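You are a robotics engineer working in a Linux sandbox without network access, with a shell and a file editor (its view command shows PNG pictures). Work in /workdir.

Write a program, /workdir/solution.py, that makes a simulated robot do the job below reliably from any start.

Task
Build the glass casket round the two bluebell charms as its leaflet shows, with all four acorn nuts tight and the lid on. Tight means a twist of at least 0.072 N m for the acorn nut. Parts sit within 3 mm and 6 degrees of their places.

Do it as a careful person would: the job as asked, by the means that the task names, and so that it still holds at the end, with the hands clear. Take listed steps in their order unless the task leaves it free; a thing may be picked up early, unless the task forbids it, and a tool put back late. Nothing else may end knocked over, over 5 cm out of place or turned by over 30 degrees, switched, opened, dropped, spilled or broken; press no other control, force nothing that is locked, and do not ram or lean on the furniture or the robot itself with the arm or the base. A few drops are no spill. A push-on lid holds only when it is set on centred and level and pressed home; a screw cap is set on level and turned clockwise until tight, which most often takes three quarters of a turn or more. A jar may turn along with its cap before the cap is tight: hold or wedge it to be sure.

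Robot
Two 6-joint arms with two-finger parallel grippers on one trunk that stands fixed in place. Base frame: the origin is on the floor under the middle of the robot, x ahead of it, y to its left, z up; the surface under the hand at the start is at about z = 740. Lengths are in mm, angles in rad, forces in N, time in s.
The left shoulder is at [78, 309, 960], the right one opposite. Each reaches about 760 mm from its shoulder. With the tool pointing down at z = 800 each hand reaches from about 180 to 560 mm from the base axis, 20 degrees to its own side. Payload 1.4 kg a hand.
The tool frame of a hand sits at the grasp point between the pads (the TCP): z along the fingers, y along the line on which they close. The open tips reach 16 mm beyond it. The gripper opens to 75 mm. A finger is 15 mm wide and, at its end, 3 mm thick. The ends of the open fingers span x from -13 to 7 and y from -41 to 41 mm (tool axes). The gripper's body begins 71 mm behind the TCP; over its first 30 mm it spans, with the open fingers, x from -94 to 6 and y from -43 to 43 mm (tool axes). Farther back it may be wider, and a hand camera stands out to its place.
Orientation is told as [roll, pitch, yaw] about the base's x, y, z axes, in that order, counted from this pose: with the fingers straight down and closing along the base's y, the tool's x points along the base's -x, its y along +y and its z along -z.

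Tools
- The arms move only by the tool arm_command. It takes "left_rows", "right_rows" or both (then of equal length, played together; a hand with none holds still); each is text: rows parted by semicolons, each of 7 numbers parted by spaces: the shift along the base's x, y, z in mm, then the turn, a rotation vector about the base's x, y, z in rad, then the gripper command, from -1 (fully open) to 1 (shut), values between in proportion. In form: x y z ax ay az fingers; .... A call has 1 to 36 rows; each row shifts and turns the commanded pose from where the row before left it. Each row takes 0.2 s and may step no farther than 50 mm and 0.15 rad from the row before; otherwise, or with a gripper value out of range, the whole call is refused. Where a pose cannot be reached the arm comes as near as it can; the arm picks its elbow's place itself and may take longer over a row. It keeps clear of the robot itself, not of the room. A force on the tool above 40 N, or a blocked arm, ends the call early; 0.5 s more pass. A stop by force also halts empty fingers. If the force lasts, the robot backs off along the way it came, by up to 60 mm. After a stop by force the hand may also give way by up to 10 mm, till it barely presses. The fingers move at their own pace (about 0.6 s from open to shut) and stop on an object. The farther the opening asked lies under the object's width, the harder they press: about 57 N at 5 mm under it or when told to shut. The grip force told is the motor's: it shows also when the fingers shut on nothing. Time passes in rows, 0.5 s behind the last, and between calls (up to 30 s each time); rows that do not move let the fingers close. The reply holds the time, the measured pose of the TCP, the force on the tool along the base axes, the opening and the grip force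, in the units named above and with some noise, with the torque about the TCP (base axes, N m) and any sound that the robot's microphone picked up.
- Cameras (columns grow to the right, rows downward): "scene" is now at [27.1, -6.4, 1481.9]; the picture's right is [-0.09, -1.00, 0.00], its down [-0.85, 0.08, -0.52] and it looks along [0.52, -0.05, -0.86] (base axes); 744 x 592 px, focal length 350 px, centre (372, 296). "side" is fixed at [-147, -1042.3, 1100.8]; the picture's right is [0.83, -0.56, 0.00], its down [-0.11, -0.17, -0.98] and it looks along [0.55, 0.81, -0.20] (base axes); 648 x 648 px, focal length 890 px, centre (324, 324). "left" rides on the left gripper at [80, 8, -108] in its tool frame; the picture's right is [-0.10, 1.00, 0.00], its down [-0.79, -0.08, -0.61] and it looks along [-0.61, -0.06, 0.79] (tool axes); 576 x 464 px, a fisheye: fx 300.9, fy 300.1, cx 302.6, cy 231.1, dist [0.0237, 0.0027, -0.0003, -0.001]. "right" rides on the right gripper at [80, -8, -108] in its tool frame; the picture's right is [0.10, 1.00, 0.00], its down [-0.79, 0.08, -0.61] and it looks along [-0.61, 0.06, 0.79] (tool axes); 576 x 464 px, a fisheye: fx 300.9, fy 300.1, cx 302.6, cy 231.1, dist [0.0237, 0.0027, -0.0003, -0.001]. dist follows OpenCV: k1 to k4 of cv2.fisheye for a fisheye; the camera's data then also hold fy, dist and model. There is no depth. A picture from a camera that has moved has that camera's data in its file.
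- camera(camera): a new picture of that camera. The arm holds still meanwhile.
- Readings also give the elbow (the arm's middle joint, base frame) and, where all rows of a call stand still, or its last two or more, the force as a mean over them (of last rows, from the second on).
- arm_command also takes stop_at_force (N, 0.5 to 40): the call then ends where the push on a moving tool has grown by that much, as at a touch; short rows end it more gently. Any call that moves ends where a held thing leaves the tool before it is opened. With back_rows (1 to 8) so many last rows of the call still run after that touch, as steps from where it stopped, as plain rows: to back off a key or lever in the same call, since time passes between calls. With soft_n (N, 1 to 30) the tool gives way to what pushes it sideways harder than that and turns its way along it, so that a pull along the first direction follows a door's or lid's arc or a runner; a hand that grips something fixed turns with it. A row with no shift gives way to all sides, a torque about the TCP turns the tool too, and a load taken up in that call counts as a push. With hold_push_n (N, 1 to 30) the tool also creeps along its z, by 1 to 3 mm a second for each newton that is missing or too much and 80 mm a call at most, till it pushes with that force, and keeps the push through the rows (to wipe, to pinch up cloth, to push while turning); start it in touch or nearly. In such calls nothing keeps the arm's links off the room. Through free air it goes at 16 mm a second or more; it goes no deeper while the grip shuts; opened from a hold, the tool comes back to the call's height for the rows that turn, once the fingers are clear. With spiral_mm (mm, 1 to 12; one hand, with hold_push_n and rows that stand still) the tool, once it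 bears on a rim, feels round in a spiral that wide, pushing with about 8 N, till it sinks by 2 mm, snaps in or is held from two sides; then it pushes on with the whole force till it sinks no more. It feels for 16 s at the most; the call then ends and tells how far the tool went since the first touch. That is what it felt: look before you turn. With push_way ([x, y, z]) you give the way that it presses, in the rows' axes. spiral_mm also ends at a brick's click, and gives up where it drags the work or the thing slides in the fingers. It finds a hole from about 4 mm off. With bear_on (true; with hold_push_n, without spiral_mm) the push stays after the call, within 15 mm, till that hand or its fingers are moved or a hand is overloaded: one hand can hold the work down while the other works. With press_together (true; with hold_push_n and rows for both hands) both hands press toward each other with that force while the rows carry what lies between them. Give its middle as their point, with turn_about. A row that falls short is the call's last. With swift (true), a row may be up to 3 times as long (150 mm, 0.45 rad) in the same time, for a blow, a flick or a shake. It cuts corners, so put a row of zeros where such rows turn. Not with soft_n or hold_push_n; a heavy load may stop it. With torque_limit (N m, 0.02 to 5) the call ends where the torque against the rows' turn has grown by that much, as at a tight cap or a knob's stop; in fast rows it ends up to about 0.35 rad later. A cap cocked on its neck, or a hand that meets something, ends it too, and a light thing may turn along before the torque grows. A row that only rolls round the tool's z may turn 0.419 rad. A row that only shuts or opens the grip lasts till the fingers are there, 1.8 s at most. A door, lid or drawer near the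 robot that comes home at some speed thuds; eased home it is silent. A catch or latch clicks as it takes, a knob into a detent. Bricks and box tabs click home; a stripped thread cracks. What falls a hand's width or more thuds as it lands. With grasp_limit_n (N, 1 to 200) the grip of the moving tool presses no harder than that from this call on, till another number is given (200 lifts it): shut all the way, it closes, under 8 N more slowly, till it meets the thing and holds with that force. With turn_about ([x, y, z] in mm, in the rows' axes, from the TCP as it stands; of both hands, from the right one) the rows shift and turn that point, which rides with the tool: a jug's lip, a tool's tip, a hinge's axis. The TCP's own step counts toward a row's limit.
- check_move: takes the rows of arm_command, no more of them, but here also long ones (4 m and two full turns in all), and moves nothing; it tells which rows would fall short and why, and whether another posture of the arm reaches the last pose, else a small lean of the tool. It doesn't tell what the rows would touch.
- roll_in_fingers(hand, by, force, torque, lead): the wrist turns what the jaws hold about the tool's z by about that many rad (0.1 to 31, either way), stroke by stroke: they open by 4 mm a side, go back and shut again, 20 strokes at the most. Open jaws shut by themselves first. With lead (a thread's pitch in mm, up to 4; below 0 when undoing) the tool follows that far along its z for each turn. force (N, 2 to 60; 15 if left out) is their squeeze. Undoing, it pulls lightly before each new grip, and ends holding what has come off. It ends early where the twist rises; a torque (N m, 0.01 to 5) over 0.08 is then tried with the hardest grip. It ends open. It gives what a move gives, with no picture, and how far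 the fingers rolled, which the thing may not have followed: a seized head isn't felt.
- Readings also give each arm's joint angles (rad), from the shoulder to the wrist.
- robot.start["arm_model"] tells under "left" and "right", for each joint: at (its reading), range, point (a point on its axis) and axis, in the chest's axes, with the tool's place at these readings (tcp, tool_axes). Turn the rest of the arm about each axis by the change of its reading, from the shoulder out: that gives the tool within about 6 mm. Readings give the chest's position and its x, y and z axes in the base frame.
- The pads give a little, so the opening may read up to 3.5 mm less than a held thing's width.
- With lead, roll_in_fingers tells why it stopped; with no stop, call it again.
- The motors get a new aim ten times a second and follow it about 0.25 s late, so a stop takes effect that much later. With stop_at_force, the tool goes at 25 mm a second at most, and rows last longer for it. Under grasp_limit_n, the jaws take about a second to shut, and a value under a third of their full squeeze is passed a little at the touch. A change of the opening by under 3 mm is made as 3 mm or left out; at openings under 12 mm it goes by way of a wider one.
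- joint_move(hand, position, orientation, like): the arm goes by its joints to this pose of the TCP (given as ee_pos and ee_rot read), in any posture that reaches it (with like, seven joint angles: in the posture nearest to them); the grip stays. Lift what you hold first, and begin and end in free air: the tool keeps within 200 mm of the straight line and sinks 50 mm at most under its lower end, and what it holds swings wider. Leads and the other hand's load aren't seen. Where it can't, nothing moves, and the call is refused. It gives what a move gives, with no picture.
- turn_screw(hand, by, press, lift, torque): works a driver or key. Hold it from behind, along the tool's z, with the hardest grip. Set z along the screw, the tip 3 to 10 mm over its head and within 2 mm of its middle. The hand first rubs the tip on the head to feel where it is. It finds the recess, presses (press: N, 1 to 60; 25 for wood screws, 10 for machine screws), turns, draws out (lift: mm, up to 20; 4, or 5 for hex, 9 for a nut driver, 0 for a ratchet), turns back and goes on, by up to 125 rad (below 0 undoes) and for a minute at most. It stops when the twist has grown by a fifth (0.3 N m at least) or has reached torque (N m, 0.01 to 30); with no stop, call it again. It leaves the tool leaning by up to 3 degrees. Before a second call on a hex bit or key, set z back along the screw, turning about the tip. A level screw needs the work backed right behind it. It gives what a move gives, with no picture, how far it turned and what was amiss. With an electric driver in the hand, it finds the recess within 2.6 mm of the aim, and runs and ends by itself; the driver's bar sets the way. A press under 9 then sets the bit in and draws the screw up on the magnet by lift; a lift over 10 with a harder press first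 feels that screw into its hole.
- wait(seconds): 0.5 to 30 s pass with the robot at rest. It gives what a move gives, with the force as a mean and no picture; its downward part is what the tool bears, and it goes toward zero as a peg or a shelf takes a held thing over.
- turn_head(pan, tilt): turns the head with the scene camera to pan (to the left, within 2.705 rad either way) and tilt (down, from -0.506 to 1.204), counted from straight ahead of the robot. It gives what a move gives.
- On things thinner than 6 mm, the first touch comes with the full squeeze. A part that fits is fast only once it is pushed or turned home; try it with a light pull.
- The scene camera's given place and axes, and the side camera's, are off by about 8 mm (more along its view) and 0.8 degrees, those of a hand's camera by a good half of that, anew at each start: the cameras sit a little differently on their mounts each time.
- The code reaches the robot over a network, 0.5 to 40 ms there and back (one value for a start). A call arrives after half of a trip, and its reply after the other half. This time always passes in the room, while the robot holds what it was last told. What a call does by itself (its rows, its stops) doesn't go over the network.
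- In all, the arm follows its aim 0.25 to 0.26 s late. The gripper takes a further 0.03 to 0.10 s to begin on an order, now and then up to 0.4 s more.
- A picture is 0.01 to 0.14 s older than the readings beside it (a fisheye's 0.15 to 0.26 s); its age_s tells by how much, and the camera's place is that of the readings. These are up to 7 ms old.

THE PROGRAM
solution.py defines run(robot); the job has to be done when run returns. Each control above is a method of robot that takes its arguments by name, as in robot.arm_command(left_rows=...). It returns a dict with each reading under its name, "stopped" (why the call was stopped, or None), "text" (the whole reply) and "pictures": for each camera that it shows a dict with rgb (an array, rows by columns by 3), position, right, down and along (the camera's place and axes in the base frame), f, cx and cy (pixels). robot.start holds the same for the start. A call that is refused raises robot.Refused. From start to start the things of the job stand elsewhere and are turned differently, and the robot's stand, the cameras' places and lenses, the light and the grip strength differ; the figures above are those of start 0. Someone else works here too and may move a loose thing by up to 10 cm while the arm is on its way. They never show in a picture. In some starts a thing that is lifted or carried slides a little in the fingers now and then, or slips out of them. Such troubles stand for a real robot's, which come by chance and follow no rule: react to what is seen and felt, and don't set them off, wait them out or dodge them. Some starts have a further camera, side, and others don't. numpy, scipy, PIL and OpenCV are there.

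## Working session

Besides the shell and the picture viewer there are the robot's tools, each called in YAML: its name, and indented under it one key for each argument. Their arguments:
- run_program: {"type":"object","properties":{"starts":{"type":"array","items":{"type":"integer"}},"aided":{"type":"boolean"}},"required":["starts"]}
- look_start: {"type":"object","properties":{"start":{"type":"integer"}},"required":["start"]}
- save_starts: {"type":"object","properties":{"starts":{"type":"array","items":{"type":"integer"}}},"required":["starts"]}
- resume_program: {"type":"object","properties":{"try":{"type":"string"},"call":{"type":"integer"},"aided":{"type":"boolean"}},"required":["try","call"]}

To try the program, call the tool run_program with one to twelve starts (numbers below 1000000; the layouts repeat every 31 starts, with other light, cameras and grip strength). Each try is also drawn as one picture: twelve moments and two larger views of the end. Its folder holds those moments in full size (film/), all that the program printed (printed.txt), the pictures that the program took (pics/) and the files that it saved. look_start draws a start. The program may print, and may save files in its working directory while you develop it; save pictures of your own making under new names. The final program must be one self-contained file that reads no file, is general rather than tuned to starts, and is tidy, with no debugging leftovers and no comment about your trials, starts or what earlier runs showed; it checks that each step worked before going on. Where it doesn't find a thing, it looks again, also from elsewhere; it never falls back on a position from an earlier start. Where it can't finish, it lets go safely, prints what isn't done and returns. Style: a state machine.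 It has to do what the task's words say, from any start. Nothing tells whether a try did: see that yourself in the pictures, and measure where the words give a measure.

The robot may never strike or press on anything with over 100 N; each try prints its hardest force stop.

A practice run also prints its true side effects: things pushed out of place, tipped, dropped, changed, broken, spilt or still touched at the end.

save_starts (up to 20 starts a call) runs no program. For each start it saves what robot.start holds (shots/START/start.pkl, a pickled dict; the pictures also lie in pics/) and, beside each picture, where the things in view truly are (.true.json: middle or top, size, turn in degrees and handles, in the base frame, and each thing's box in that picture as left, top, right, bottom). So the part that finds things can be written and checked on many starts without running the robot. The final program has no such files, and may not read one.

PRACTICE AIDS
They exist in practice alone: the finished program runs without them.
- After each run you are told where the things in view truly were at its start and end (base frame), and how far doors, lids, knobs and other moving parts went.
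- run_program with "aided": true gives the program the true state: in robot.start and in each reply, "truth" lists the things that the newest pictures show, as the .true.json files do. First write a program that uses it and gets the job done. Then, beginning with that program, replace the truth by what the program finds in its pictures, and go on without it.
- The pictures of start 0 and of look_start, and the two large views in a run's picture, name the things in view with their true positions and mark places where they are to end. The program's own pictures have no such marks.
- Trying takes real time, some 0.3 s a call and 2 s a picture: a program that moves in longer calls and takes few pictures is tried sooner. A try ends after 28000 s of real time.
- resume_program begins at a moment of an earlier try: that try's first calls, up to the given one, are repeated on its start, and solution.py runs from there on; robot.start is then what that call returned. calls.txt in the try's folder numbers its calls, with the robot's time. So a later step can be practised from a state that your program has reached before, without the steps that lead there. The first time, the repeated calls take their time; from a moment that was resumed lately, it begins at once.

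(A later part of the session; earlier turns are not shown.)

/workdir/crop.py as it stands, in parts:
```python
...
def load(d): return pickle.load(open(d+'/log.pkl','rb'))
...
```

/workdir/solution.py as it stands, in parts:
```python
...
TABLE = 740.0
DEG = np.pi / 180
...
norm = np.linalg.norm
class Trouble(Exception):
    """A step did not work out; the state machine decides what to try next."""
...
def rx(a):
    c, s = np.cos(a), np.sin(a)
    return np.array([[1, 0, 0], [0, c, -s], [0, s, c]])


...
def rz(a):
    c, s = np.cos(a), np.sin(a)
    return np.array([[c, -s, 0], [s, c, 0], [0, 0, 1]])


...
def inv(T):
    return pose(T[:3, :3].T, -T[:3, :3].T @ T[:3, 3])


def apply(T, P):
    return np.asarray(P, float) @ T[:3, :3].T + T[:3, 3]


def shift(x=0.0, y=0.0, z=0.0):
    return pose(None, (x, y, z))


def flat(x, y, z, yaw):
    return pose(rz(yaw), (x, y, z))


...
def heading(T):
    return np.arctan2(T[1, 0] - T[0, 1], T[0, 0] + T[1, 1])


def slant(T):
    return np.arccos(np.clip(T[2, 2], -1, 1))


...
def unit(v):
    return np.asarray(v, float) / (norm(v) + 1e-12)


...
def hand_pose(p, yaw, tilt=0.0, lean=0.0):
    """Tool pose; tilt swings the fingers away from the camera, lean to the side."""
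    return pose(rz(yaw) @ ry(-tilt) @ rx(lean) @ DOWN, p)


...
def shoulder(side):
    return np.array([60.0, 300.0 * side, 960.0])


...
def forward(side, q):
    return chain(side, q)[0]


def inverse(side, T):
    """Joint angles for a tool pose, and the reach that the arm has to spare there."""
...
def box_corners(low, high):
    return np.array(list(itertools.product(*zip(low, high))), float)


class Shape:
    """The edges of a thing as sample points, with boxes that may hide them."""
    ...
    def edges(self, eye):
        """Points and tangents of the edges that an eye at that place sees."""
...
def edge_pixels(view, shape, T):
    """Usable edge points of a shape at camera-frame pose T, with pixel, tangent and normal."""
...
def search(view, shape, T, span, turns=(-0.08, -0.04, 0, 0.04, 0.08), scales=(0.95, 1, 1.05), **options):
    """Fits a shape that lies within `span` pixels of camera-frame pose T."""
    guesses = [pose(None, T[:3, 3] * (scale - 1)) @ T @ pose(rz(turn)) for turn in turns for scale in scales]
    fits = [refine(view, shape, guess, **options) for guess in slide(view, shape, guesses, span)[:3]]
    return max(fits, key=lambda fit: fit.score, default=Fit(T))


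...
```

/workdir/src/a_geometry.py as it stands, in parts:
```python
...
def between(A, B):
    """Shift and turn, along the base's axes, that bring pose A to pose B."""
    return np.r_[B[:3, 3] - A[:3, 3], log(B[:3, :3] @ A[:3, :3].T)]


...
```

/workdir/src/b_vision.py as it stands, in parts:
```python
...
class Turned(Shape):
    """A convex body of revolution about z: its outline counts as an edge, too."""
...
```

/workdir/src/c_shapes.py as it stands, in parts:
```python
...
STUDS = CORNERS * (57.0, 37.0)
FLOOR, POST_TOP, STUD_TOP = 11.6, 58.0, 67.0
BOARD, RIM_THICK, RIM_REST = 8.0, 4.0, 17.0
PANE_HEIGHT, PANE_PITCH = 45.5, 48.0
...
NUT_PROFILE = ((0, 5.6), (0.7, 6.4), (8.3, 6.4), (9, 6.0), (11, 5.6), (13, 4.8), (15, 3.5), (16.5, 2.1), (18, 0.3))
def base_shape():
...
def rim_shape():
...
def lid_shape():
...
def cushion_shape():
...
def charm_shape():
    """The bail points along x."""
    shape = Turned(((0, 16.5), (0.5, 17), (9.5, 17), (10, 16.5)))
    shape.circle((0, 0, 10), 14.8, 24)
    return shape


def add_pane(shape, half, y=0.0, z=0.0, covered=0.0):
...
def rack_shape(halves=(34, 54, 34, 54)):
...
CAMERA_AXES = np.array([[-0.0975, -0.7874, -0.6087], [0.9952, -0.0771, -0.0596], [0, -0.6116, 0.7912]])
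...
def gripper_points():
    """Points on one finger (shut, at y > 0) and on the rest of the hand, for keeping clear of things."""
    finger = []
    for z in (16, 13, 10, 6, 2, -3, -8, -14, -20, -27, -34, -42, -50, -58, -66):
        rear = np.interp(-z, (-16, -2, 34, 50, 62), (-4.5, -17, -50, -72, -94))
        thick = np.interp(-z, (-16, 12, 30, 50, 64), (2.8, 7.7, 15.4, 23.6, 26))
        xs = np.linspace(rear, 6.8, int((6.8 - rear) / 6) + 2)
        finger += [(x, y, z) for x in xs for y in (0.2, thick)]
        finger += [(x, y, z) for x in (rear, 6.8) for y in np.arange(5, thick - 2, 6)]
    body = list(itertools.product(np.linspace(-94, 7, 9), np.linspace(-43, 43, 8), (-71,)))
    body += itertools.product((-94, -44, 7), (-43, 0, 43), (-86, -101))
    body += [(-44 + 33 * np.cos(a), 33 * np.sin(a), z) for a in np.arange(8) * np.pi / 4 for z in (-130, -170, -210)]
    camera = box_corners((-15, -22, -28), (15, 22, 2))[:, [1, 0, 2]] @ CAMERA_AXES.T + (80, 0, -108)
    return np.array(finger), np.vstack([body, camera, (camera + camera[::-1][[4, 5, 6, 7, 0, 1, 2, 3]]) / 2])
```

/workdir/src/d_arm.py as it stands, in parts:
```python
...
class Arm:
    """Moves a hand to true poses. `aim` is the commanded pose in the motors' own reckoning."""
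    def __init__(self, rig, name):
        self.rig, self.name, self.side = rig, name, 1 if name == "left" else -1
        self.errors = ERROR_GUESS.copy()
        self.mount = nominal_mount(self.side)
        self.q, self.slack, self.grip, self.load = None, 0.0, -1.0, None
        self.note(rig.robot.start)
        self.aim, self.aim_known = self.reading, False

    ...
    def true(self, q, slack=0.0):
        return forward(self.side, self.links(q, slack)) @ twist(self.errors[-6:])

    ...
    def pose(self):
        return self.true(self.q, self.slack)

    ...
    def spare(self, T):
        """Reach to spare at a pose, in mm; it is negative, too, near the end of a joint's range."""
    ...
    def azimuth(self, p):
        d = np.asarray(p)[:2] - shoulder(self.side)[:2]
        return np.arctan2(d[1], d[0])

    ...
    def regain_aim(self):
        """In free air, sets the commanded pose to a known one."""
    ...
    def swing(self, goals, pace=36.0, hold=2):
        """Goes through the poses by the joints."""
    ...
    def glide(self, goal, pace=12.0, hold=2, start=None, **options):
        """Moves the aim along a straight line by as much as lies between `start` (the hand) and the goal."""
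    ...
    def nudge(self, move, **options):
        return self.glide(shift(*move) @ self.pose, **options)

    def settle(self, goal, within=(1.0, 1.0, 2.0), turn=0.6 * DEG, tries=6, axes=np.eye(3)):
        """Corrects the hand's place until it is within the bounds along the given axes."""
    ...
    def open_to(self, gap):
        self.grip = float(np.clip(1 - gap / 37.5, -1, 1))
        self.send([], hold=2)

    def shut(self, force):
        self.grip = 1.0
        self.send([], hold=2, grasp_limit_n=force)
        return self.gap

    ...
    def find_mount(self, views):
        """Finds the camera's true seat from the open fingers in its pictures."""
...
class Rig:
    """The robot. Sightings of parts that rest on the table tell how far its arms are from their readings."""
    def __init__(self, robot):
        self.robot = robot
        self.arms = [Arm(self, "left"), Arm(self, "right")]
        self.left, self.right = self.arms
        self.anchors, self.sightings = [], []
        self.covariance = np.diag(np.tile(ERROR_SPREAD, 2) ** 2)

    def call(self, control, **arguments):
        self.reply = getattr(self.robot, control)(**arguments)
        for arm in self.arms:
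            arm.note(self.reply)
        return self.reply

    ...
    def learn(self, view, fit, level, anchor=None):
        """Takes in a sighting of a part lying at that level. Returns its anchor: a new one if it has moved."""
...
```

View /workdir/pics/m.png

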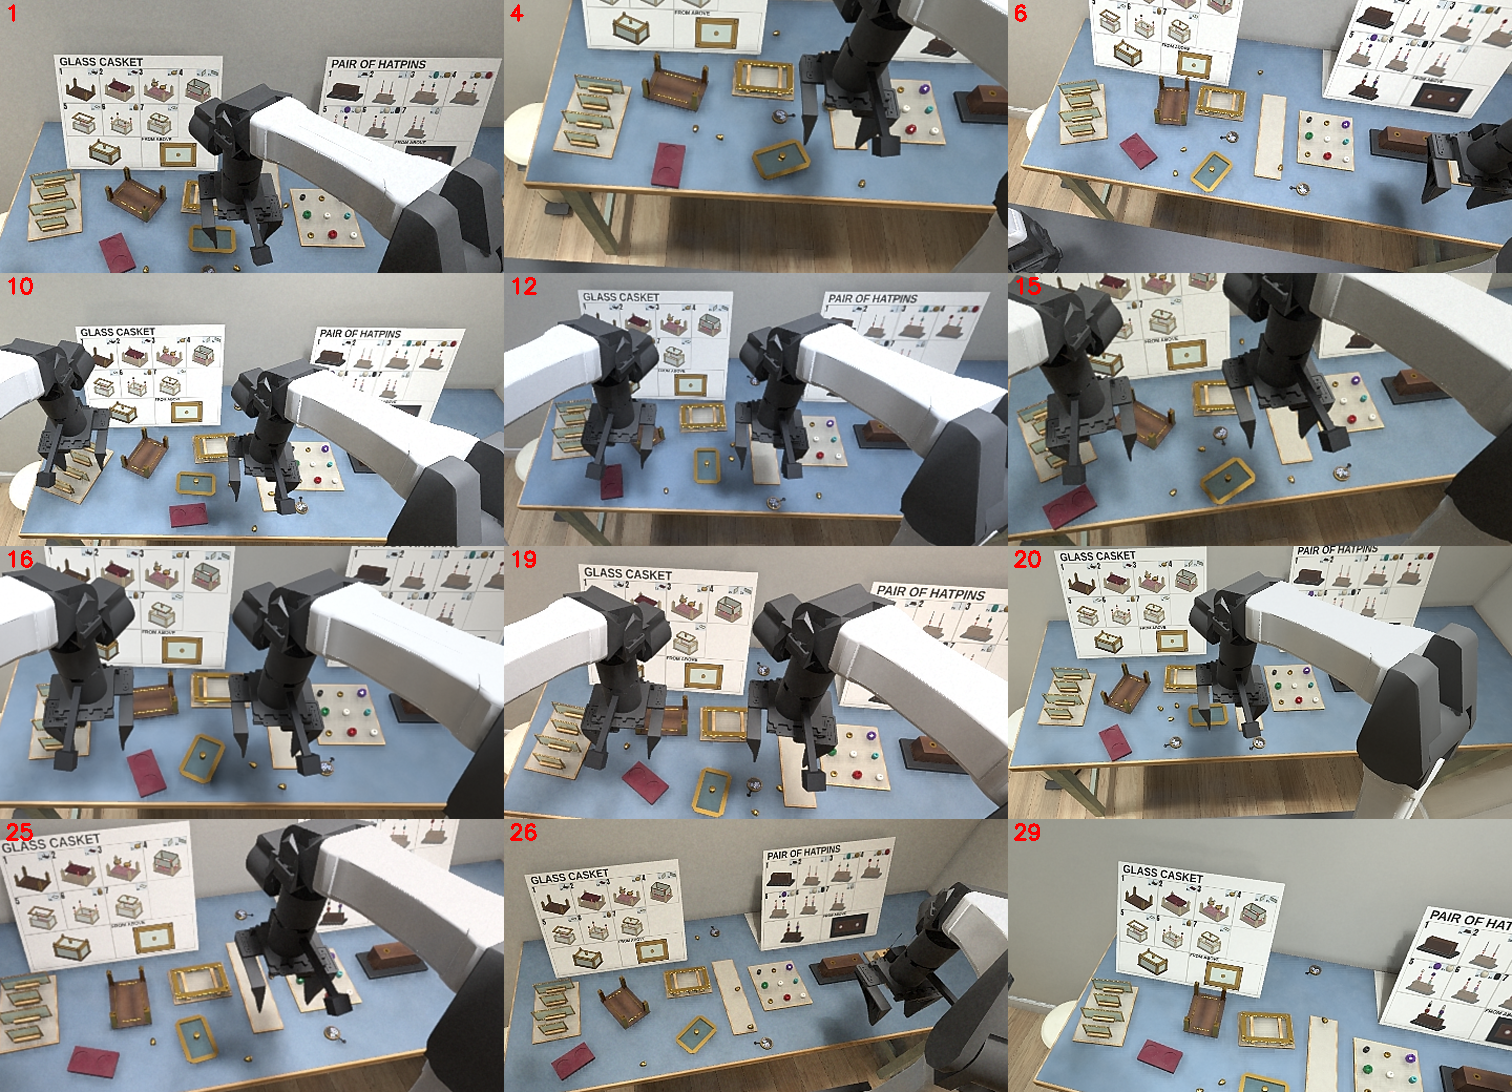

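```bash
cd /workdir; python3 - <<'E'
import re
s=open('src/c_shapes.py').read()
old=s[s.index("    camera = box_corners((-15, -22, -28)"):]
new='''    camera = box_corners((-14, -14, -24), (14, 14, 2)) @ CAMERA_AXES.T + (80, 0, -108)
    camera = np.vstack([camera + (0, y, 0) for y in (-8, 8)])
    return np.array(finger), np.vstack([body, camera])


FINGER_POINTS, BODY_POINTS = gripper_points()


def hand_points(gap):
    finger = FINGER_POINTS + (0, gap / 2, 0)
    return np.vstack([finger, finger * (1, -1, 1), BODY_POINTS])
'''
s=s.replace(old,new)
open('src/c_shapes.py','w').write(s)
E
cat > src/e_scene.py <<'E'


# ---------------------------------------------------------------- what is on the table

def centred(x, y, low, high):
    return (-x, -y, low), (x, y, high)


def pane_shape(half):
    shape = Shape()
    add_pane(shape, half)
    return shape


SHAPES = {"base": base_shape(), "rim": rim_shape(), "lid": lid_shape(), "cushion": cushion_shape(),
          "charm": charm_shape(), "nut": Turned(NUT_PROFILE), "rack": rack_shape(),
          "long pane": pane_shape(54), "short pane": pane_shape(34)}
SOLIDS = {
    "base": [centred(65, 45, 0, FLOOR)] + [((x - 6, y - 6, 0), (x + 6, y + 6, POST_TOP)) for x, y in STUDS]
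    + [((x - 2, y - 2, 0), (x + 2, y + 2, STUD_TOP)) for x, y in STUDS],
    "rim": [centred(64, 44, 0, RIM_THICK)],
    "lid": [centred(56, 36, 0, 10), centred(7, 7, 0, 26)],
    "cushion": [centred(49, 29, 0, 12)],
    "charm": [centred(16, 8, 0, 12), centred(8, 16, 0, 12), centred(13, 13, 0, 12), ((0, -5, 0), (35, 5, 10))],
    "nut": [centred(6, 6, 0, 12), centred(3.5, 3.5, 0, 18)],
    "rack": [centred(65, 95, 0, BOARD)] + [((-29, y - 8, 0), (29, y + 8, 20)) for y in (-72, -24, 24, 72)],
    "long pane": [centred(54, 1.5, 0, PANE_HEIGHT)],
    "short pane": [centred(34, 1.5, 0, PANE_HEIGHT)],
    "rim board": [centred(70, 50, 0, BOARD), centred(62, 44, 0, RIM_REST)],
    "nut board": [centred(135, 35, 0, BOARD)],
}


class Thing:
    def __init__(self, kind, T, solids=None):
        self.kind, self.pose, self.anchor = kind, T, None
        self.solids = np.array(SOLIDS[kind] if solids is None else solids, float)

    @property
    def shape(self):
        return SHAPES[self.kind]

    @property
    def place(self):
        return self.pose[:3, 3]

    def distance(self, points):
        """How far each point is outside the thing."""
        local = apply(inv(self.pose), points)[:, None]
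        outside = np.maximum(self.solids[:, 0] - local, local - self.solids[:, 1])
        return (norm(np.maximum(outside, 0), axis=2) + np.minimum(outside.max(2), 0)).min(1)

    def skin(self, pitch=9.0):
        """Points all over the thing's boxes, in its own frame."""
        grids = [itertools.product(*(np.linspace(a, b, int((b - a) / pitch) + 2) for a, b in zip(low, high)))
                 for low, high in self.solids]
        return np.array([point for grid in grids for point in grid])


class Scene:
    def __init__(self):
        self.things = []

    def add(self, kind, T, solids=None):
        self.things.append(Thing(kind, T, solids))
        return self.things[-1]

    def all(self, *kinds):
        return [thing for thing in self.things if thing.kind in kinds]

    def one(self, kind):
        return self.all(kind)[0]

    def clearance(self, points, ignore=(), table=True):
        """The least distance of the points from the things and the table."""
        least = min(points[:, 2].min() - TABLE, 40) if table else 40
        for thing in self.things:
            if thing in ignore:
                continue
            corners = apply(thing.pose, box_corners(thing.solids[:, 0].min(0), thing.solids[:, 1].max(0)))
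            near = points[((points > corners.min(0) - least) & (points < corners.max(0) + least)).all(1)]
            if len(near):
                least = min(least, thing.distance(near).min())
            if least <= 0:
                break
        return least


# ---------------------------------------------------------------- moving among the things

SPARE = 18.0


class Hand(Arm):
    """An arm that knows the scene and what it holds."""

    def __init__(self, rig, name):
        super().__init__(rig, name)
        self.scene, self.held, self.hold = rig.scene, None, None

    def points(self, gap=None):
        points = hand_points(self.gap if gap is None else gap)
        return points if self.held is None else np.vstack([points, apply(self.hold, self.held.skin())])

    def room(self, T, gap=None, ignore=(), table=True):
        return self.scene.clearance(apply(T, self.points(gap)), (*ignore, self.held), table)

    def way_room(self, goals):
        """The least clearance on the way that `swing` takes through the poses."""
        points, least = self.points(), 40
        joints = [inverse(self.side, T)[0] for T in (self.pose, *goals)]
        for q0, q1 in zip(joints, joints[1:]):
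            for u in np.linspace(0, 1, int(abs(q1 - q0).max() / 0.04) + 3)[1:]:
                least = min(least, self.scene.clearance(apply(forward(self.side, q0 + (q1 - q0) * u), points), [self.held]))
                if least < 0:
                    return least
        return least

    def within_reach(self, T):
        """The pose, drawn toward the shoulder as far as it has to be."""
        inward = -np.r_[unit(T[:2, 3] - shoulder(self.side)[:2]), 0]
        for _ in range(30):
            if inverse(self.side, T)[1] > SPARE:
                break
            T = shift(*4 * inward) @ T
        return T

    def raised(self, T, level):
        return self.within_reach(shift(z=max(level - apply(T, self.points())[:, 2].min(), 0)) @ T)

    def travel(self, goal):
        """Goes to a pose, over the things where the direct way is not clear."""
        other = self.rig.other(self)
        if not other.parked and not other.busy:
            other.park()
        self.parked = False
        self._route(goal)

    def _route(self, goal):
        wanted = min(20, self.room(self.pose) - 1.5, self.room(goal) - 1.5)
        ways = [[goal]] + [[self.raised(self.pose, level), self.raised(goal, level), goal]
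                           for level in range(780, 961, 30)]
        way = next((way for way in ways if self.way_room(way) >= wanted
                    and (len(way) == 1 and norm(between(self.pose, goal)[:3]) < 60
                         or self.way_room_aloft(way) >= 18)), None)
        way = way or max(ways[2:], key=self.way_room)
        if not self.aim_known and self.room(self.pose) < 12 and len(way) > 1:
            self.glide(way[0], pace=20, hold=0)
        if self.room(self.pose) >= 12:
            self.regain_aim()
        stopped = self.swing(way, pace=36 if self.held is None else 24)
        if self.held is not None:
            self.held.pose = self.pose @ self.hold
        if stopped:
            raise Trouble("the %s arm was stopped: %s" % (self.name, stopped))

    def way_room_aloft(self, way):
        """The least clearance on the long stretch of a way."""
        start, end = (self.pose, way[0]) if len(way) == 1 else way[:2]
        points, (q0, q1) = self.points(), (inverse(self.side, T)[0] for T in (start, end))
        return min(self.scene.clearance(apply(forward(self.side, q0 + (q1 - q0) * u), points), [self.held])
                   for u in np.linspace(0, 1, int(abs(q1 - q0).max() / 0.04) + 3))

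    def park(self):
        self._route(hand_pose((230, 470 * self.side, 970), 0.7 * self.side))
        self.parked = True

    parked = busy = False

    def viewpoint(self, target, turn=0.0, tilt=0.0, lean=0.0, distance=90.0, aside=(15, 0)):
        """A clear pose within reach, near the one asked for, from which the camera sees the target."""
        for more_tilt, more_distance in sorted(itertools.product(np.arange(0, 0.9, 0.1), range(0, 160, 15)),
                                               key=lambda more: more[0] * 150 + more[1]):
            for less_turn in (1, 0.7, 0.4, 0):
                T = hand_pose((0, 0, 0), self.azimuth(target) + turn * less_turn, tilt + more_tilt, lean)
                T[:3, 3] = target - T[:3, :3] @ (*aside, distance + more_distance)
                if self.spare(T) > SPARE and self.distance(T[:3, 3]) > 170 and self.room(T) > 20:
                    return T
        raise Trouble("the %s hand finds no place to look from" % self.name)
E
python3 - <<'E'
s=open('/workdir/src/d_arm.py').read()
s=s.replace('''        self.robot = robot
        self.arms = [Arm(self, "left"), Arm(self, "right")]''','''        self.robot, self.scene = robot, Scene()
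        self.arms = [Hand(self, "left"), Hand(self, "right")]''')
s=s.replace("self.q, self.slack, self.grip, self.load = None, 0.0, -1.0, None","self.q, self.slack, self.grip = None, 0.0, -1.0")
open('/workdir/src/d_arm.py','w').write(s)
E
cat > src/f_sight.py <<'E'


# ---------------------------------------------------------------- finding the large parts again

def in_sight(view, thing, share=0.55, within=300):
    eye = apply(inv(thing.pose), view.pose[:3, 3])
    return norm(eye) < within and len(edge_pixels(view, thing.shape, thing.pose)[0]) > share * len(thing.shape.edges(eye)[0])


def sight(rig, view, thing, span=12, least=0.35):
    """Fits a part that stands level on the table or its board, and learns from it. Tells whether it was found."""
    fit = search(view, thing.shape, thing.pose, span)
    if fit.score < least or slant(fit.pose) > 12 * DEG:
        return False
    thing.anchor = rig.learn(view, fit, thing.place[2], thing.anchor)
    for other in rig.scene.things:
        if other.anchor is not None:
            other.pose = flat(*rig.anchors[other.anchor])
    thing.pose = flat(*fit.pose[:2, 3], thing.place[2], heading(fit.pose))
    return True


CALIBRATION_VIEWS = ((0, 0.3, 0, 130), (-0.9, 0.1, 0.2, 110), (-1.8, 0, -0.2, 90), (-0.7, 0.7, 0, 80), (0, -0.4, 0.1, 80),
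                     (0.6, 0.6, -0.1, 90), (1.8, 0.1, 0.2, 90), (1.0, -0.3, -0.2, 80), (0, 0, 0, 70))


def calibrate(rig, arm, things):
    """Looks at known parts from many sides, to learn the arm's errors and its camera's seat."""
    things = sorted(things, key=lambda thing: arm.distance(thing.place))
    views = []
    for k, (turn, tilt, lean, distance) in enumerate(CALIBRATION_VIEWS):
        target = things[0] if tilt < 0 else things[k % len(things)]
        arm.travel(arm.viewpoint(target.place + (0, 0, 15), turn, tilt, lean, distance + 40 * (k < 2)))
        views.append(arm.look())
        if k == 1:
            arm.find_mount(views)
        for view in views if k == 1 else views[-1:] if k > 1 else ():
            for thing in things:
                view.pose = arm.true(view.q, view.slack) @ arm.mount
                if in_sight(view, thing):
                    sight(rig, view, thing, 45 if k < 4 else 15)
    arm.find_mount(views)
E
cat > dev/dbg.py <<'E'
import pickle, time, traceback, io, base64, zlib
np.set_printoptions(precision=2, suppress=True, linewidth=170)
LOG=[]
CALLS=[0]
def say(*a): print('[%d]'%CALLS[0],*[np.round(x,2) if isinstance(x,(float,np.floating)) else x for x in a])
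def show(T): return '(%.1f %.1f %.1f yaw %.1f slant %.1f)'%(*T[:3,3],heading(T)/DEG,slant(T)/DEG)
def dif(A,B):
    e=between(A,B);return '(%.2f %.2f %.2f | %.2f %.2f %.2f)'%(*e[:3],*e[3:]/DEG)
class Spy:
    def __init__(s,r): s.r=r; s.start=r.start; s.Refused=r.Refused; s.last_truth=None; s.see(r.start)
    def see(s,rep):
        if rep.get('truth'): s.last_truth=rep['truth']
    def __getattr__(s,n):
        def f(**k):
            CALLS[0]+=1
            rep=getattr(s.r,n)(**k); s.see(rep)
            if rep.get('stopped'): say('STOP',n,rep['stopped'])
            if 'sound' in rep.get('text','') or 'hear' in rep.get('text',''): say('SOUND',[l for l in rep['text'].split('\n') if 'sound' in l or 'hear' in l])
            return rep
        return f
_look=Arm.look
def look(self,*a,**k):
    v=_look(self,*a,**k); v.index=CALLS[0]
    LOG.append(dict(index=v.index,arm=self.name,q=v.q,slack=v.slack,gap=v.gap,pose=v.pose,tool=self.pose,mount=self.mount,errors=self.errors.copy(),lens={k:x for k,x in v.picture.items()},
        things=[(t.kind,t.pose.copy()) for t in self.scene.things],hold=self.hold,truth=self.rig.robot.last_truth))
    LOG[-1]['lens']['rgb']=cv2.imencode('.png',v.rgb)[1]
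    return v
Arm.look=look
def dump(): pickle.dump(LOG,open('log.pkl','wb'))
class _P(pickle.Pickler):
    def persistent_id(s,o):
        if isinstance(o,type) and globals().get(o.__name__) is o: return o.__name__
        if isinstance(o,Spy): return '!robot'
        if isinstance(o,View): return '!none'
def checkpoint(name,obj):
    f=io.BytesIO();_P(f).dump((CALLS[0],obj));open('ck_%s.pkl'%name,'wb').write(f.getvalue());say('CHECKPOINT',name)
def restore(robot,data=None):
    class U(pickle.Unpickler):
        def persistent_load(s,i): return robot if i=='!robot' else None if i=='!none' else globals()[i]
    CALLS[0],obj=U(io.BytesIO(data or zlib.decompress(base64.b64decode(RESUME)))).load();return obj
def truth_of(robot,name): return [t for t in robot.last_truth if t['name']==name]
def truth_survey(rig):
    robot=rig.robot;sc=rig.scene
    for a in rig.arms: a.swing([hand_pose((230,470*a.side,970),.7*a.side)]);a.parked=True
    rig.call('turn_head',pan=0,tilt=.95);robot.camera(camera='scene')
    for n,k,z in(('casket base','base',740),('casket rim','rim',757),('casket lid','lid',740),('velvet cushion','cushion',740),('casket rim','rim board',740),('acorn board','nut board',740)):
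        for t in truth_of(robot,n): sc.add(k,flat(*t['centre'][:2],z,(t['yaw']+90*(k=='nut board'))*DEG))
    ps=sorted(truth_of(robot,'long pane')+truth_of(robot,'short pane'),key=lambda t:t['centre'][0])
    c=np.mean([t['centre'] for t in ps],0);R=sc.add('rack',flat(*c[:2],740,ps[0]['yaw']*DEG))
    for k,t in enumerate(ps): sc.add(t['name'],R.pose@shift(0,(k-1.5)*48,8))
    for t in truth_of(robot,'bluebell charm'):
        T=flat(*t['centre'][:2],t['centre'][2]-6,t['yaw']*DEG+np.pi/2);sc.add('charm',T)
    for t in truth_of(robot,'acorn nut'):
        sc.add('nut',shift(*t['centre'])@pose(rz(t['yaw']*DEG)@rx(t['tilt']*DEG))@shift(z=-9))
def guarded(f):
    def run(robot):
        t0=time.time()
        try: f(Spy(robot))
        except Exception: traceback.print_exc();print(traceback.format_exc()[-1500:])
        finally: dump();say('real time',time.time()-t0)
    return run
E
cat > build.py <<'E'
import sys,glob,base64,zlib,pickle,pickletools
src=''.join(open(f).read() for f in sorted(glob.glob('/workdir/src/*.py')))
extra=''
for n in sys.argv[1:]:
    if n.endswith('.pkl'):
        d=open(n,'rb').read();extra+='\nRESUME=%r\n'%base64.b64encode(zlib.compress(d))
        print('call',next(a for op,a,_ in pickletools.genops(d) if op.name.startswith('BININT')))
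    elif '=' in n: extra+='\n'+n+'\n'
    else: extra+='\n\n'+open('/workdir/dev/'+n+'.py').read()
open('/workdir/solution.py','w').write(src+extra)
compile(src+extra,'solution.py','exec')
E
cat > dev/x2.py <<'E'
_sight=sight
def sight(rig,view,thing,*a,**k):
    old=thing.pose;t0=time.time();an=thing.anchor;r=_sight(rig,view,thing,*a,**k);say(view.arm.name,thing.kind,r,dif(old,thing.pose),an,thing.anchor,time.time()-t0);return r
def touch(rig,a,p,yaw,tilt):
    a.travel(hand_pose(np.r_[p,TABLE+16+40],yaw,tilt));a.open_to(20)
    def tip(): return apply(a.pose,[(6.7,12,16.5),(6.7,-12,16.5),(-4.2,12,16),(-4.2,-12,16)])[:,2].min()-TABLE
    a.nudge((0,0,6-tip()))
    out=[]
    for i in range(9):
        a.nudge((0,0,-2.5),hold=1);out.append((tip(),a.aim[2,3]-a.reading[2,3]))
    say(a.name,'touch',np.array(out).T);a.look()
    a.nudge((0,0,50))
@guarded
def run(robot):
    rig=Rig(robot);truth_survey(rig);sc=rig.scene
    for t in sc.things: say(t.kind,show(t.pose))
    calibrate(rig,rig.left,sc.all('base','cushion','rack'))
    calibrate(rig,rig.right,sc.all('base','rim','lid'))
    for t in sc.all('base','cushion','rack','rim','lid'): say(t.kind,show(t.pose))
    checkpoint('cal',rig)
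    touch(rig,rig.right,(360,60),.8,0)
    touch(rig,rig.right,(360,60),.8,.6)
    touch(rig,rig.left,(360,60),-.7,0)
    touch(rig,rig.left,(360,60),-.7,.6)
E
python3 build.py dbg x2
```

```text
(no output)
```

run_program:
  starts: [3]
  aided: true

```text
start 3: the program ran to its end; ended at 164 s after 100 calls; force stops 0; side effects: none; picture: runs/012_start3/film.png
truly, at the start (base frame, mm): casket base middle [569.0, 60.0, 773.0], turned 93.0 degrees; velvet cushion middle [460.0, 72.0, 746.0], turned 80.0 degrees; bluebell charm middle [715.0, -251.0, 746.0], turned 82.0 degrees; bluebell charm middle [660.0, -382.0, 746.0], turned 86.0 degrees; long pane middle [509.0, 225.0, 771.0], turned -100.0 degrees; short pane middle [462.0, 233.0, 771.0], turned -100.0 degrees; long pane middle [414.0, 241.0, 771.0], turned -100.0 degrees; short pane middle [367.0, 249.0, 771.0], turned -100.0 degrees; casket rim middle [586.0, -115.0, 759.0], turned -81.0 degrees; casket lid middle [398.0, -65.0, 753.0], turned 165.0 degrees; acorn nut middle [422.0, -248.0, 754.0], turned 59.0 degrees; acorn nut middle [353.0, -335.0, 747.0], turned 147.0 degrees; acorn nut middle [492.0, -306.0, 746.0], turned -142.0 degrees; acorn nut middle [530.0, -209.0, 749.0], turned 82.0 degrees; acorn board middle [514.0, -260.0, 744.0], turned -92.0 degrees; fluted bead middle [460.0, -395.0, 752.0], turned 0.0 degrees
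truly, at the end (base frame, mm): casket base middle [569.0, 60.0, 773.0], turned 93.0 degrees; velvet cushion middle [460.0, 72.0, 746.0], turned 80.0 degrees; bluebell charm middle [715.0, -251.0, 746.0], turned 82.0 degrees; bluebell charm middle [660.0, -382.0, 746.0], turned 86.0 degrees; long pane middle [509.0, 225.0, 771.0], turned -100.0 degrees; short pane middle [462.0, 233.0, 771.0], turned -100.0 degrees; long pane middle [414.0, 241.0, 771.0], turned -100.0 degrees; short pane middle [367.0, 249.0, 771.0], turned -100.0 degrees; casket rim middle [586.0, -115.0, 759.0], turned -81.0 degrees; casket lid middle [398.0, -65.0, 753.0], turned 165.0 degrees; acorn nut middle [422.0, -248.0, 754.0], turned 59.0 degrees; acorn nut middle [353.0, -335.0, 747.0], turned 147.0 degrees; acorn nut middle [492.0, -306.0, 746.0], turned -142.0 degrees; acorn nut middle [530.0, -209.0, 749.0], turned 82.0 degrees; pane board middle [438.0, 237.0, 750.0], turned -100.0 degrees; rim board middle [586.0, -115.0, 748.0], turned -81.0 degrees
ant 90.0)
[4] nut (348.1 -342.5 747.0 yaw 147.0 slant 90.0)
[4] nut (497.5 -313.1 746.0 yaw -142.0 slant 90.0)
[4] nut (530.0 -209.0 740.0 yaw 82.0 slant 0.0)
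[9] left rack True (-11.02 -0.41 0.00 | 0.00 0.00 -1.62) None 0 0.18
[9] left cushion True (-13.02 -2.67 0.00 | 0.00 0.00 -3.17) None 1 0.07
[11] left base False (0.00 0.00 0.00 | 0.00 0.00 0.00) None None 0.18
[13] left rack True (2.28 0.98 0.00 | 0.00 0.00 3.46) 0 0 0.16
[13] left cushion True (1.19 -1.61 0.00 | 0.00 0.00 -0.57) 1 1 0.04
[15] left rack True (0.13 0.37 0.00 | 0.00 0.00 0.27) 0 0 0.16
[15] left cushion True (-1.54 0.52 0.00 | 0.00 0.00 -0.27) 1 1 0.04
[17] left base True (-12.24 -1.77 0.00 | 0.00 0.00 -0.26) None 2 0.18
[19] left rack True (-0.02 0.09 0.00 | 0.00 0.00 -0.22) 0 0 0.16
[21] left rack True (0.27 -0.46 0.00 | 0.00 0.00 -0.02) 0 0 0.17
[23] left base True (0.46 -0.13 0.00 | 0.00 0.00 -0.04) 2 2 0.17
[29] right rim True (6.70 -0.92 0.00 | 0.00 0.00 -0.44) None 3 0.09
[31] right rim True (1.44 -3.05 0.00 | 0.00 0.00 -0.39) 3 3 0.08
[31] right base True (8.43 18.21 0.00 | 0.00 0.00 2.07) 2 2 0.16
[33] right lid True (0.35 12.07 0.00 | 0.00 0.00 1.50) None 4 0.07
[35] right lid True (-1.93 -2.88 0.00 | 0.00 0.00 0.12) 4 4 0.07
[35] right rim True (0.38 -0.22 0.00 | 0.00 0.00 0.21) 3 3 0.04
[37] right base True (0.47 0.64 0.00 | 0.00 0.00 0.16) 2 2 0.19
[39] right lid True (0.24 -0.54 0.00 | 0.00 0.00 0.25) 4 4 0.08
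[41] right lid True (0.36 0.36 0.00 | 0.00 0.00 0.29) 4 4 0.08
[41] right rim True (-0.16 0.02 0.00 | 0.00 0.00 0.08) 3 3 0.05
[43] right base True (0.01 -0.07 0.00 | 0.00 0.00 0.02) 2 2 0.17
[43] base (564.6 74.4 740.0 yaw 94.6 slant 0.0)
[43] rim (586.2 -100.2 757.0 yaw -79.5 slant 0.0)
[43] lid (396.6 -55.8 740.0 yaw 166.7 slant 0.0)
[43] cushion (455.3 83.0 740.0 yaw 81.6 slant 0.0)
[43] rack (429.1 248.6 740.0 yaw -98.0 slant 0.0)
[43] CHECKPOINT cal
[55] right touch [[  6.1    2.7    1.9    0.7    0.5    0.5    0.4    0.3    0.19]
 [ -4.51  -3.62  -5.32  -6.62  -8.92 -11.42 -13.82 -16.22 -18.62]]
[69] right touch [[ 12.08   8.25   6.86   4.49   1.58   1.48   1.38   1.18   1.08]
 [ -3.78  -2.48  -3.59  -3.69  -3.29  -5.69  -8.1  -10.4  -12.8 ]]
[84] left touch [[  5.29   2.47   1.77   1.57   1.17   1.17   0.97   0.87   0.7 ]
 [ -2.8   -2.51  -4.31  -6.62  -8.73 -11.23 -13.54 -15.95 -18.25]]
[98] left touch [[  7.45   5.76   2.78   2.47   2.06   1.86   1.67   1.47   1.27]
 [ -1.09  -1.9   -1.42  -3.64  -5.76  -8.07 -10.39 -12.71 -15.03]]
[100] real time 104.46
```

```bash
cd /workdir
ls runs/012_start3 runs/012_start3/pics | head -40; python3 - <<'E'
import cv2,glob
f=sorted(glob.glob('/workdir/runs/012_start3/pics/*scene.png'))[-1]
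a=cv2.imread(f);cv2.imwrite('/workdir/pics/m.png',cv2.resize(a[80:420,150:700],None,fx=2.4,fy=2.4,interpolation=cv2.INTER_CUBIC))
E
```

```text
runs/012_start3:
calls.txt
ck_cal.pkl
film
film.png
log.pkl
pics
printed.txt
solution.py

runs/012_start3/pics:
000_left.json
000_left.png
000_right.json
000_right.png
000_scene.json
000_scene.png
000_side.json
000_side.png
005_scene.json
005_scene.png
008_left.json
008_left.png
011_left.json
011_left.png
013_left.json
013_left.png
016_left.json
016_left.png
018_left.json
018_left.png
021_left.json
021_left.png
024_left.json
024_left.png
026_left.json
026_left.png
029_left.json
029_left.png
035_right.json
```

View /workdir/pics/m.png

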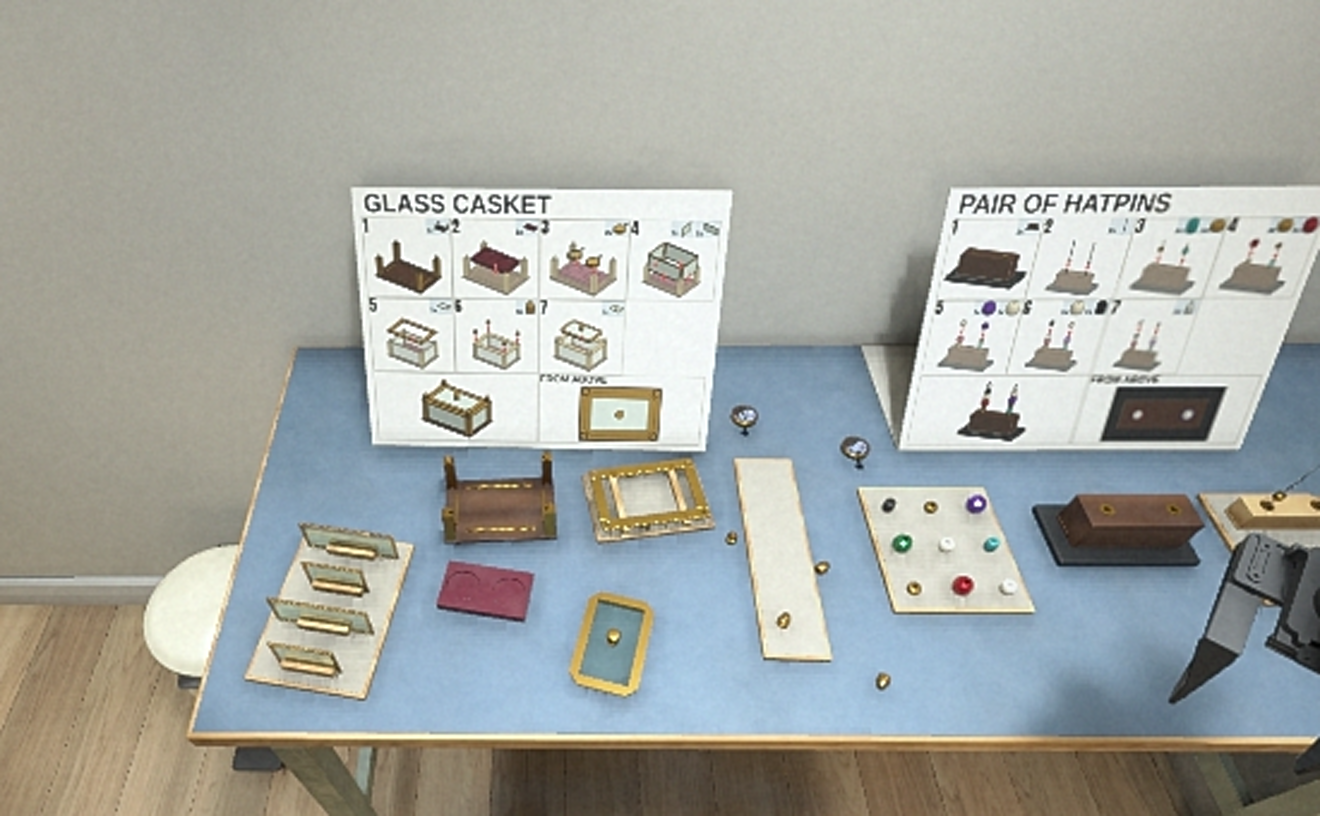

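```bash
cd /workdir; cat > src/g_handling.py <<'E'


# ---------------------------------------------------------------- ways to hold the parts

TIP_CORNERS = np.array([(6.7, 0, 17.8), (-4.2, 0, 17.3)])


class Grip:
    """The tool's pose on a thing, with the width between the pads and the opening to come in with."""

    def __init__(self, point, yaw, tilt, depth, floor, width, opening, force, cost=0.0):
        T = hand_pose((0, 0, 0), yaw, tilt)
        T[:3, 3] = point - T[:3, :3] @ (1, 0, 17 - depth)
        T[2, 3] += max(floor - apply(T, TIP_CORNERS)[:, 2].min(), 0)
        self.pose, self.tilt, self.width, self.opening, self.force, self.cost = T, tilt, width, opening, force, cost


TILTS = np.arange(-20, 46, 5) * DEG
QUARTERS = np.arange(4) * np.pi / 2


def grips(kind):
    if kind == "base":
        return [Grip((x, y, 47), yaw, tilt, 12, 0, 12, 34, 60, abs(tilt) * 10)
                for x, y in STUDS for yaw in QUARTERS for tilt in TILTS]
    if kind == "cushion":
        return [Grip((0, 0, 7), yaw, tilt, 4, 4, 58, 75, 14, abs(tilt - 0.1) * 10)
                for yaw in QUARTERS[::2] for tilt in TILTS]
    if kind == "charm":
        return [Grip((0, 0, 6), yaw + turn, tilt, 3, 3.5, 34, 48, 20, abs(tilt) * 8 + abs(turn) * 2)
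                for yaw in QUARTERS[::2] for turn in np.arange(-45, 46, 15) * DEG for tilt in TILTS]
    if kind == "lid":
        return [Grip((0, 0, 21), yaw, tilt, 7, 12, 14, 34, 40, abs(tilt) * 10)
                for yaw in np.arange(12) * np.pi / 6 for tilt in TILTS]
    if kind == "rim":
        return [Grip((0, y, 2), yaw, tilt, 7, -8, 13, 30, 60, abs(tilt) * 10)
                for y in (37.5, -37.5) for yaw in QUARTERS[::2] for tilt in TILTS]
    return [Grip((0, 0, PANE_HEIGHT - 7), yaw, tilt, 8, 0, 3, 20, 40, abs(tilt) * 10)
            for yaw in QUARTERS[::2] for tilt in TILTS]


class Plan:
    def __init__(self, arm, grip, target, cost):
        self.arm, self.grip, self.target, self.cost = arm, grip, target, cost


def reach_cost(arm, T):
    spare = arm.spare(T)
    return np.inf if spare < 8 or arm.distance(T[:3, 3]) < 130 else max(45 - spare, 0) ** 2 / 150


def plan(rig, thing, targets, choices=None, arms=None):
    """The best arm and grip to bring a thing to one of the target poses, or None."""
    plans = []
    for arm, grip in itertools.product(arms or rig.arms, choices or grips(thing.kind)):
        cost = grip.cost + reach_cost(arm, thing.pose @ grip.pose)
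        if cost < np.inf:
            plans += [Plan(arm, grip, target, cost + reach_cost(arm, target @ grip.pose)) for target in targets]
    chosen, tight = None, {}
    for candidate in sorted(plans, key=lambda candidate: candidate.cost):
        if candidate.cost >= (chosen.cost if chosen else np.inf):
            break
        grip = candidate.grip
        if grip not in tight:
            tight[grip] = room_cost(rig.scene, thing.pose @ grip.pose, grip.opening, thing)
        candidate.cost += tight[grip]
        if candidate.cost < (chosen.cost if chosen else np.inf):
            candidate.cost += room_cost(rig.scene, candidate.target @ grip.pose, grip.width + 6, thing)
            if candidate.cost < (chosen.cost if chosen else np.inf):
                chosen = candidate
    return chosen


def room_cost(scene, T, gap, thing):
    """How tight it is for the hand to come down to a pose."""
    points = apply(T, hand_points(gap))
    room = min(scene.clearance(points + (0, 0, z), [thing], table=False) for z in (0, 12, 30))
    room = min(room, apply(T, BODY_POINTS)[:, 2].min() - TABLE - 2)
    return np.inf if room < 0.5 else max(7 - room, 0) ** 2 / 4


# ---------------------------------------------------------------- picking up and setting down

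def above(arm, T, height):
    return arm.within_reach(shift(z=height) @ T)


def grasp(arm, thing, grip, within=(1.5, 1.5, 1.2)):
    """Comes down on a thing from just above, and shuts the hand on it."""
    goal = thing.pose @ grip.pose
    if arm.glide(shift(z=2.5) @ goal, hold=1):
        raise Trouble("the hand met something over the " + thing.kind)
    arm.settle(goal, within, 1.0 * DEG)
    gap = arm.shut(grip.force)
    if not grip.width - 5 < gap < grip.width + 3:
        arm.open_to(grip.opening)
        arm.nudge((0, 0, 50))
        raise Trouble("the fingers missed the " + thing.kind)
    hold = inv(arm.pose) @ thing.pose
    hold[1, 3] -= apply(hold, grip.pose[:3, 3])[1]
    arm.held, arm.hold, thing.anchor = thing, hold, None


def release(arm, opening, rise=45):
    thing = arm.held
    thing.pose, arm.held = arm.pose @ arm.hold, None
    arm.open_to(opening)
    arm.glide(above(arm, arm.pose, rise), pace=15, hold=1)


def lower(arm, goal, press=2.0, **options):
    """Lowers what the hand holds to the goal, and on until it bears on what is under it."""
    arm.glide(shift(z=3) @ goal, pace=8, hold=1)
    arm.settle(shift(z=2) @ goal, (0.7, 0.7, 2.5))
    still = 0
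    for _ in range(8):
        before = arm.pose[2, 3]
        arm.nudge((0, 0, -3), hold=1, **options)
        still = still + 1 if before - arm.pose[2, 3] < 0.8 else 0
        if still * 3 >= press:
            break
    return arm.pose[2, 3] - goal[2, 3]
E
cat >> dev/dbg.py <<'E'
MOVES=[]
_send=Arm.send
def send(self,aims,hold=2,**o):
    q0=self.q;r=_send(self,aims,hold,**o)
    MOVES.append(dict(call=CALLS[0],arm=self.name,known=self.aim_known,q0=q0,q=self.q,qa=inverse(self.side,self.aim)[0],n=len(aims),hold=hold,force=self.force,pose=self.pose,gap=self.gap,opt=o));return r
Arm.send=send
_dump=dump
def dump(): _dump();pickle.dump(MOVES,open('moves.pkl','wb'))
_sight=sight
def sight(rig,view,thing,*a,**k):
    old=thing.pose;an=thing.anchor;r=_sight(rig,view,thing,*a,**k);say('sight',view.arm.name,thing.kind,r,dif(old,thing.pose),an,thing.anchor);return r
E
cat > dev/x3.py <<'E'
def fetch(rig,thing,targets):
    t0=time.time();p=plan(rig,thing,targets);a,g=p.arm,p.grip
    say('plan',thing.kind,a.name,'tilt',g.tilt/DEG,'cost',p.cost,show(p.target),time.time()-t0)
    a.grip=1-g.opening/37.5
    a.travel(above(a,thing.pose@g.pose,45));sight(rig,a.look(),thing)
    grasp(a,thing,g);say('gap',a.gap,'at',dif(thing.pose@g.pose,a.pose))
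    return p
def inhand(a,v):
    f=search(v,a.held.shape,a.pose@a.hold,10);say('in hand',f.score,f.count,dif(a.pose@a.hold,f.pose),show(f.pose));return f
@guarded
def run(robot):
    rig=restore(robot);sc=rig.scene
    B=sc.one('base');C=sc.one('cushion')
    p=fetch(rig,B,[flat(362,85,740,heading(B.pose)+d) for d in (0,)]);a=p.arm
    a.nudge((0,0,40));say('gap',a.gap,a.force);a.hold=inv(a.pose)@inhand(a,a.look()).pose
    goal=p.target@inv(a.hold)
    a.travel(above(a,goal,35));inhand(a,a.look())
    say('lower',lower(a,goal,5));release(a,30);B.pose=flat(*B.place[:2],740,heading(B.pose));sight(rig,a.look(),B)
    checkpoint('base',rig)
    p=fetch(rig,C,[B.pose@flat(0,0,FLOOR,d) for d in (0,np.pi)]);a=p.arm
    a.nudge((0,0,40));say('gap',a.gap,a.force);inhand(a,a.look())
    rel=inv(B.pose)@p.target
    a.travel(above(a,p.target@inv(a.hold),70));v=a.look();sight(rig,v,B);inhand(a,v)
    a.glide(above(a,B.pose@rel@inv(a.hold),15));v=a.look();sight(rig,v,B);inhand(a,v)
    say('lower',lower(a,B.pose@rel@inv(a.hold),5));release(a,66,60);v=a.look();sight(rig,v,B)
    f=search(v,C.shape,B.pose@rel,10);say('cushion',f.score,dif(B.pose@rel,f.pose))
    C.pose=B.pose@rel
    checkpoint('cushion',rig)
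E
python3 build.py dbg x3 runs/012_start3/ck_cal.pkl
```

```text
call 43
```

resume_program:
  try: "012_start3"
  call: 43
  aided: true

```text
start 3: the program ran to its end; ended at 153 s after 39 calls; force stops 0; side effects: none; picture: runs/013_start3/film.png
truly, at the start (base frame, mm): casket base middle [569.0, 60.0, 773.0], turned 93.0 degrees; velvet cushion middle [460.0, 72.0, 746.0], turned 80.0 degrees; bluebell charm middle [715.0, -251.0, 746.0], turned 82.0 degrees; bluebell charm middle [660.0, -382.0, 746.0], turned 86.0 degrees; long pane middle [509.0, 225.0, 771.0], turned -100.0 degrees; short pane middle [462.0, 233.0, 771.0], turned -100.0 degrees; long pane middle [414.0, 241.0, 771.0], turned -100.0 degrees; short pane middle [367.0, 249.0, 771.0], turned -100.0 degrees; casket rim middle [586.0, -115.0, 759.0], turned -81.0 degrees; casket lid middle [398.0, -65.0, 753.0], turned 165.0 degrees; acorn nut middle [422.0, -248.0, 754.0], turned 59.0 degrees; acorn nut middle [353.0, -335.0, 747.0], turned 147.0 degrees; acorn nut middle [492.0, -306.0, 746.0], turned -142.0 degrees; acorn nut middle [530.0, -209.0, 749.0], turned 82.0 degrees; acorn board middle [514.0, -260.0, 744.0], turned -92.0 degrees; fluted bead middle [460.0, -395.0, 752.0], turned 0.0 degrees
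truly, at the end (base frame, mm): casket base middle [365.0, 76.0, 773.0], turned 93.0 degrees; velvet cushion middle [365.0, 77.0, 760.0], turned -87.0 degrees; bluebell charm middle [715.0, -251.0, 746.0], turned 82.0 degrees; bluebell charm middle [660.0, -382.0, 746.0], turned 86.0 degrees; long pane middle [509.0, 225.0, 771.0], turned -100.0 degrees; short pane middle [462.0, 233.0, 771.0], turned -100.0 degrees; long pane middle [414.0, 241.0, 771.0], turned -100.0 degrees; short pane middle [367.0, 249.0, 771.0], turned -100.0 degrees; casket rim middle [586.0, -115.0, 759.0], turned -81.0 degrees; casket lid middle [398.0, -65.0, 753.0], turned 165.0 degrees; acorn nut middle [422.0, -248.0, 754.0], turned 59.0 degrees; acorn nut middle [353.0, -335.0, 747.0], turned 147.0 degrees; acorn nut middle [492.0, -306.0, 746.0], turned -142.0 degrees; acorn nut middle [530.0, -209.0, 749.0], turned 82.0 degrees; pane board middle [438.0, 237.0, 750.0], turned -100.0 degrees; rim board middle [586.0, -115.0, 748.0], turned -81.0 degrees
[43] plan base left tilt -10.0 cost 1.75 (362.0 85.0 740.0 yaw 94.6 slant 0.0) 0.03
[46] sight left base True (1.04 -0.83 0.00 | 0.00 0.00 -0.16) 2 2
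[51] gap 11.8 at (-1.66 -1.12 -0.41 | 0.25 0.35 -0.13)
[52] gap 11.7 [ 0.8 -0.7 -2.8]
[53] in hand 0.51 305 (0.09 -0.55 0.72 | 0.03 0.64 0.49) (553.7 77.8 761.2 yaw 95.0 slant 3.4)
[55] in hand 0.55 305 (-0.01 -0.02 -0.01 | 0.03 -0.06 -0.01) (355.2 93.3 766.1 yaw 94.7 slant 2.3)
[60] lower 1.71
[63] sight left base True (-1.03 0.26 0.00 | 0.00 0.00 0.06) None 5
[63] CHECKPOINT base
[63] plan cushion left tilt 5.0 cost 0.5 (360.4 83.8 751.6 yaw -85.5 slant 0.0) 0.01
[65] sight left cushion True (1.27 0.00 0.00 | 0.00 0.00 -0.04) 1 1
[67] gap 57.8 at (-1.51 0.85 -2.43 | 0.51 0.22 -0.16)
[68] gap 57.8 [ 0.3 -1.1 -0.8]
[69] in hand 0.5 100 (-0.15 -1.54 0.44 | 0.13 -0.54 -0.05) (454.2 82.2 776.0 yaw 81.5 slant 0.5)
[72] sight left base False (0.00 0.00 0.00 | 0.00 0.00 0.00) 5 5
[72] in hand 0.5 100 (-0.17 1.56 0.37 | -0.06 0.09 -0.03) (362.2 86.0 825.3 yaw -85.2 slant 0.3)
[74] sight left base True (0.25 -0.36 0.00 | 0.00 0.00 -0.11) 5 5
[74] in hand 0.39 100 (-0.17 1.96 0.92 | 0.37 0.22 -0.06) (359.9 84.9 766.1 yaw -85.8 slant 0.4)
[79] lower 2.47
[82] sight left base True (-0.46 -0.18 0.00 | 0.00 0.00 -0.10) 5 5
[82] cushion 0.31 (-0.82 1.91 6.60 | -4.54 0.62 -0.34)
[82] CHECKPOINT cushion
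[82] real time 59.04
```

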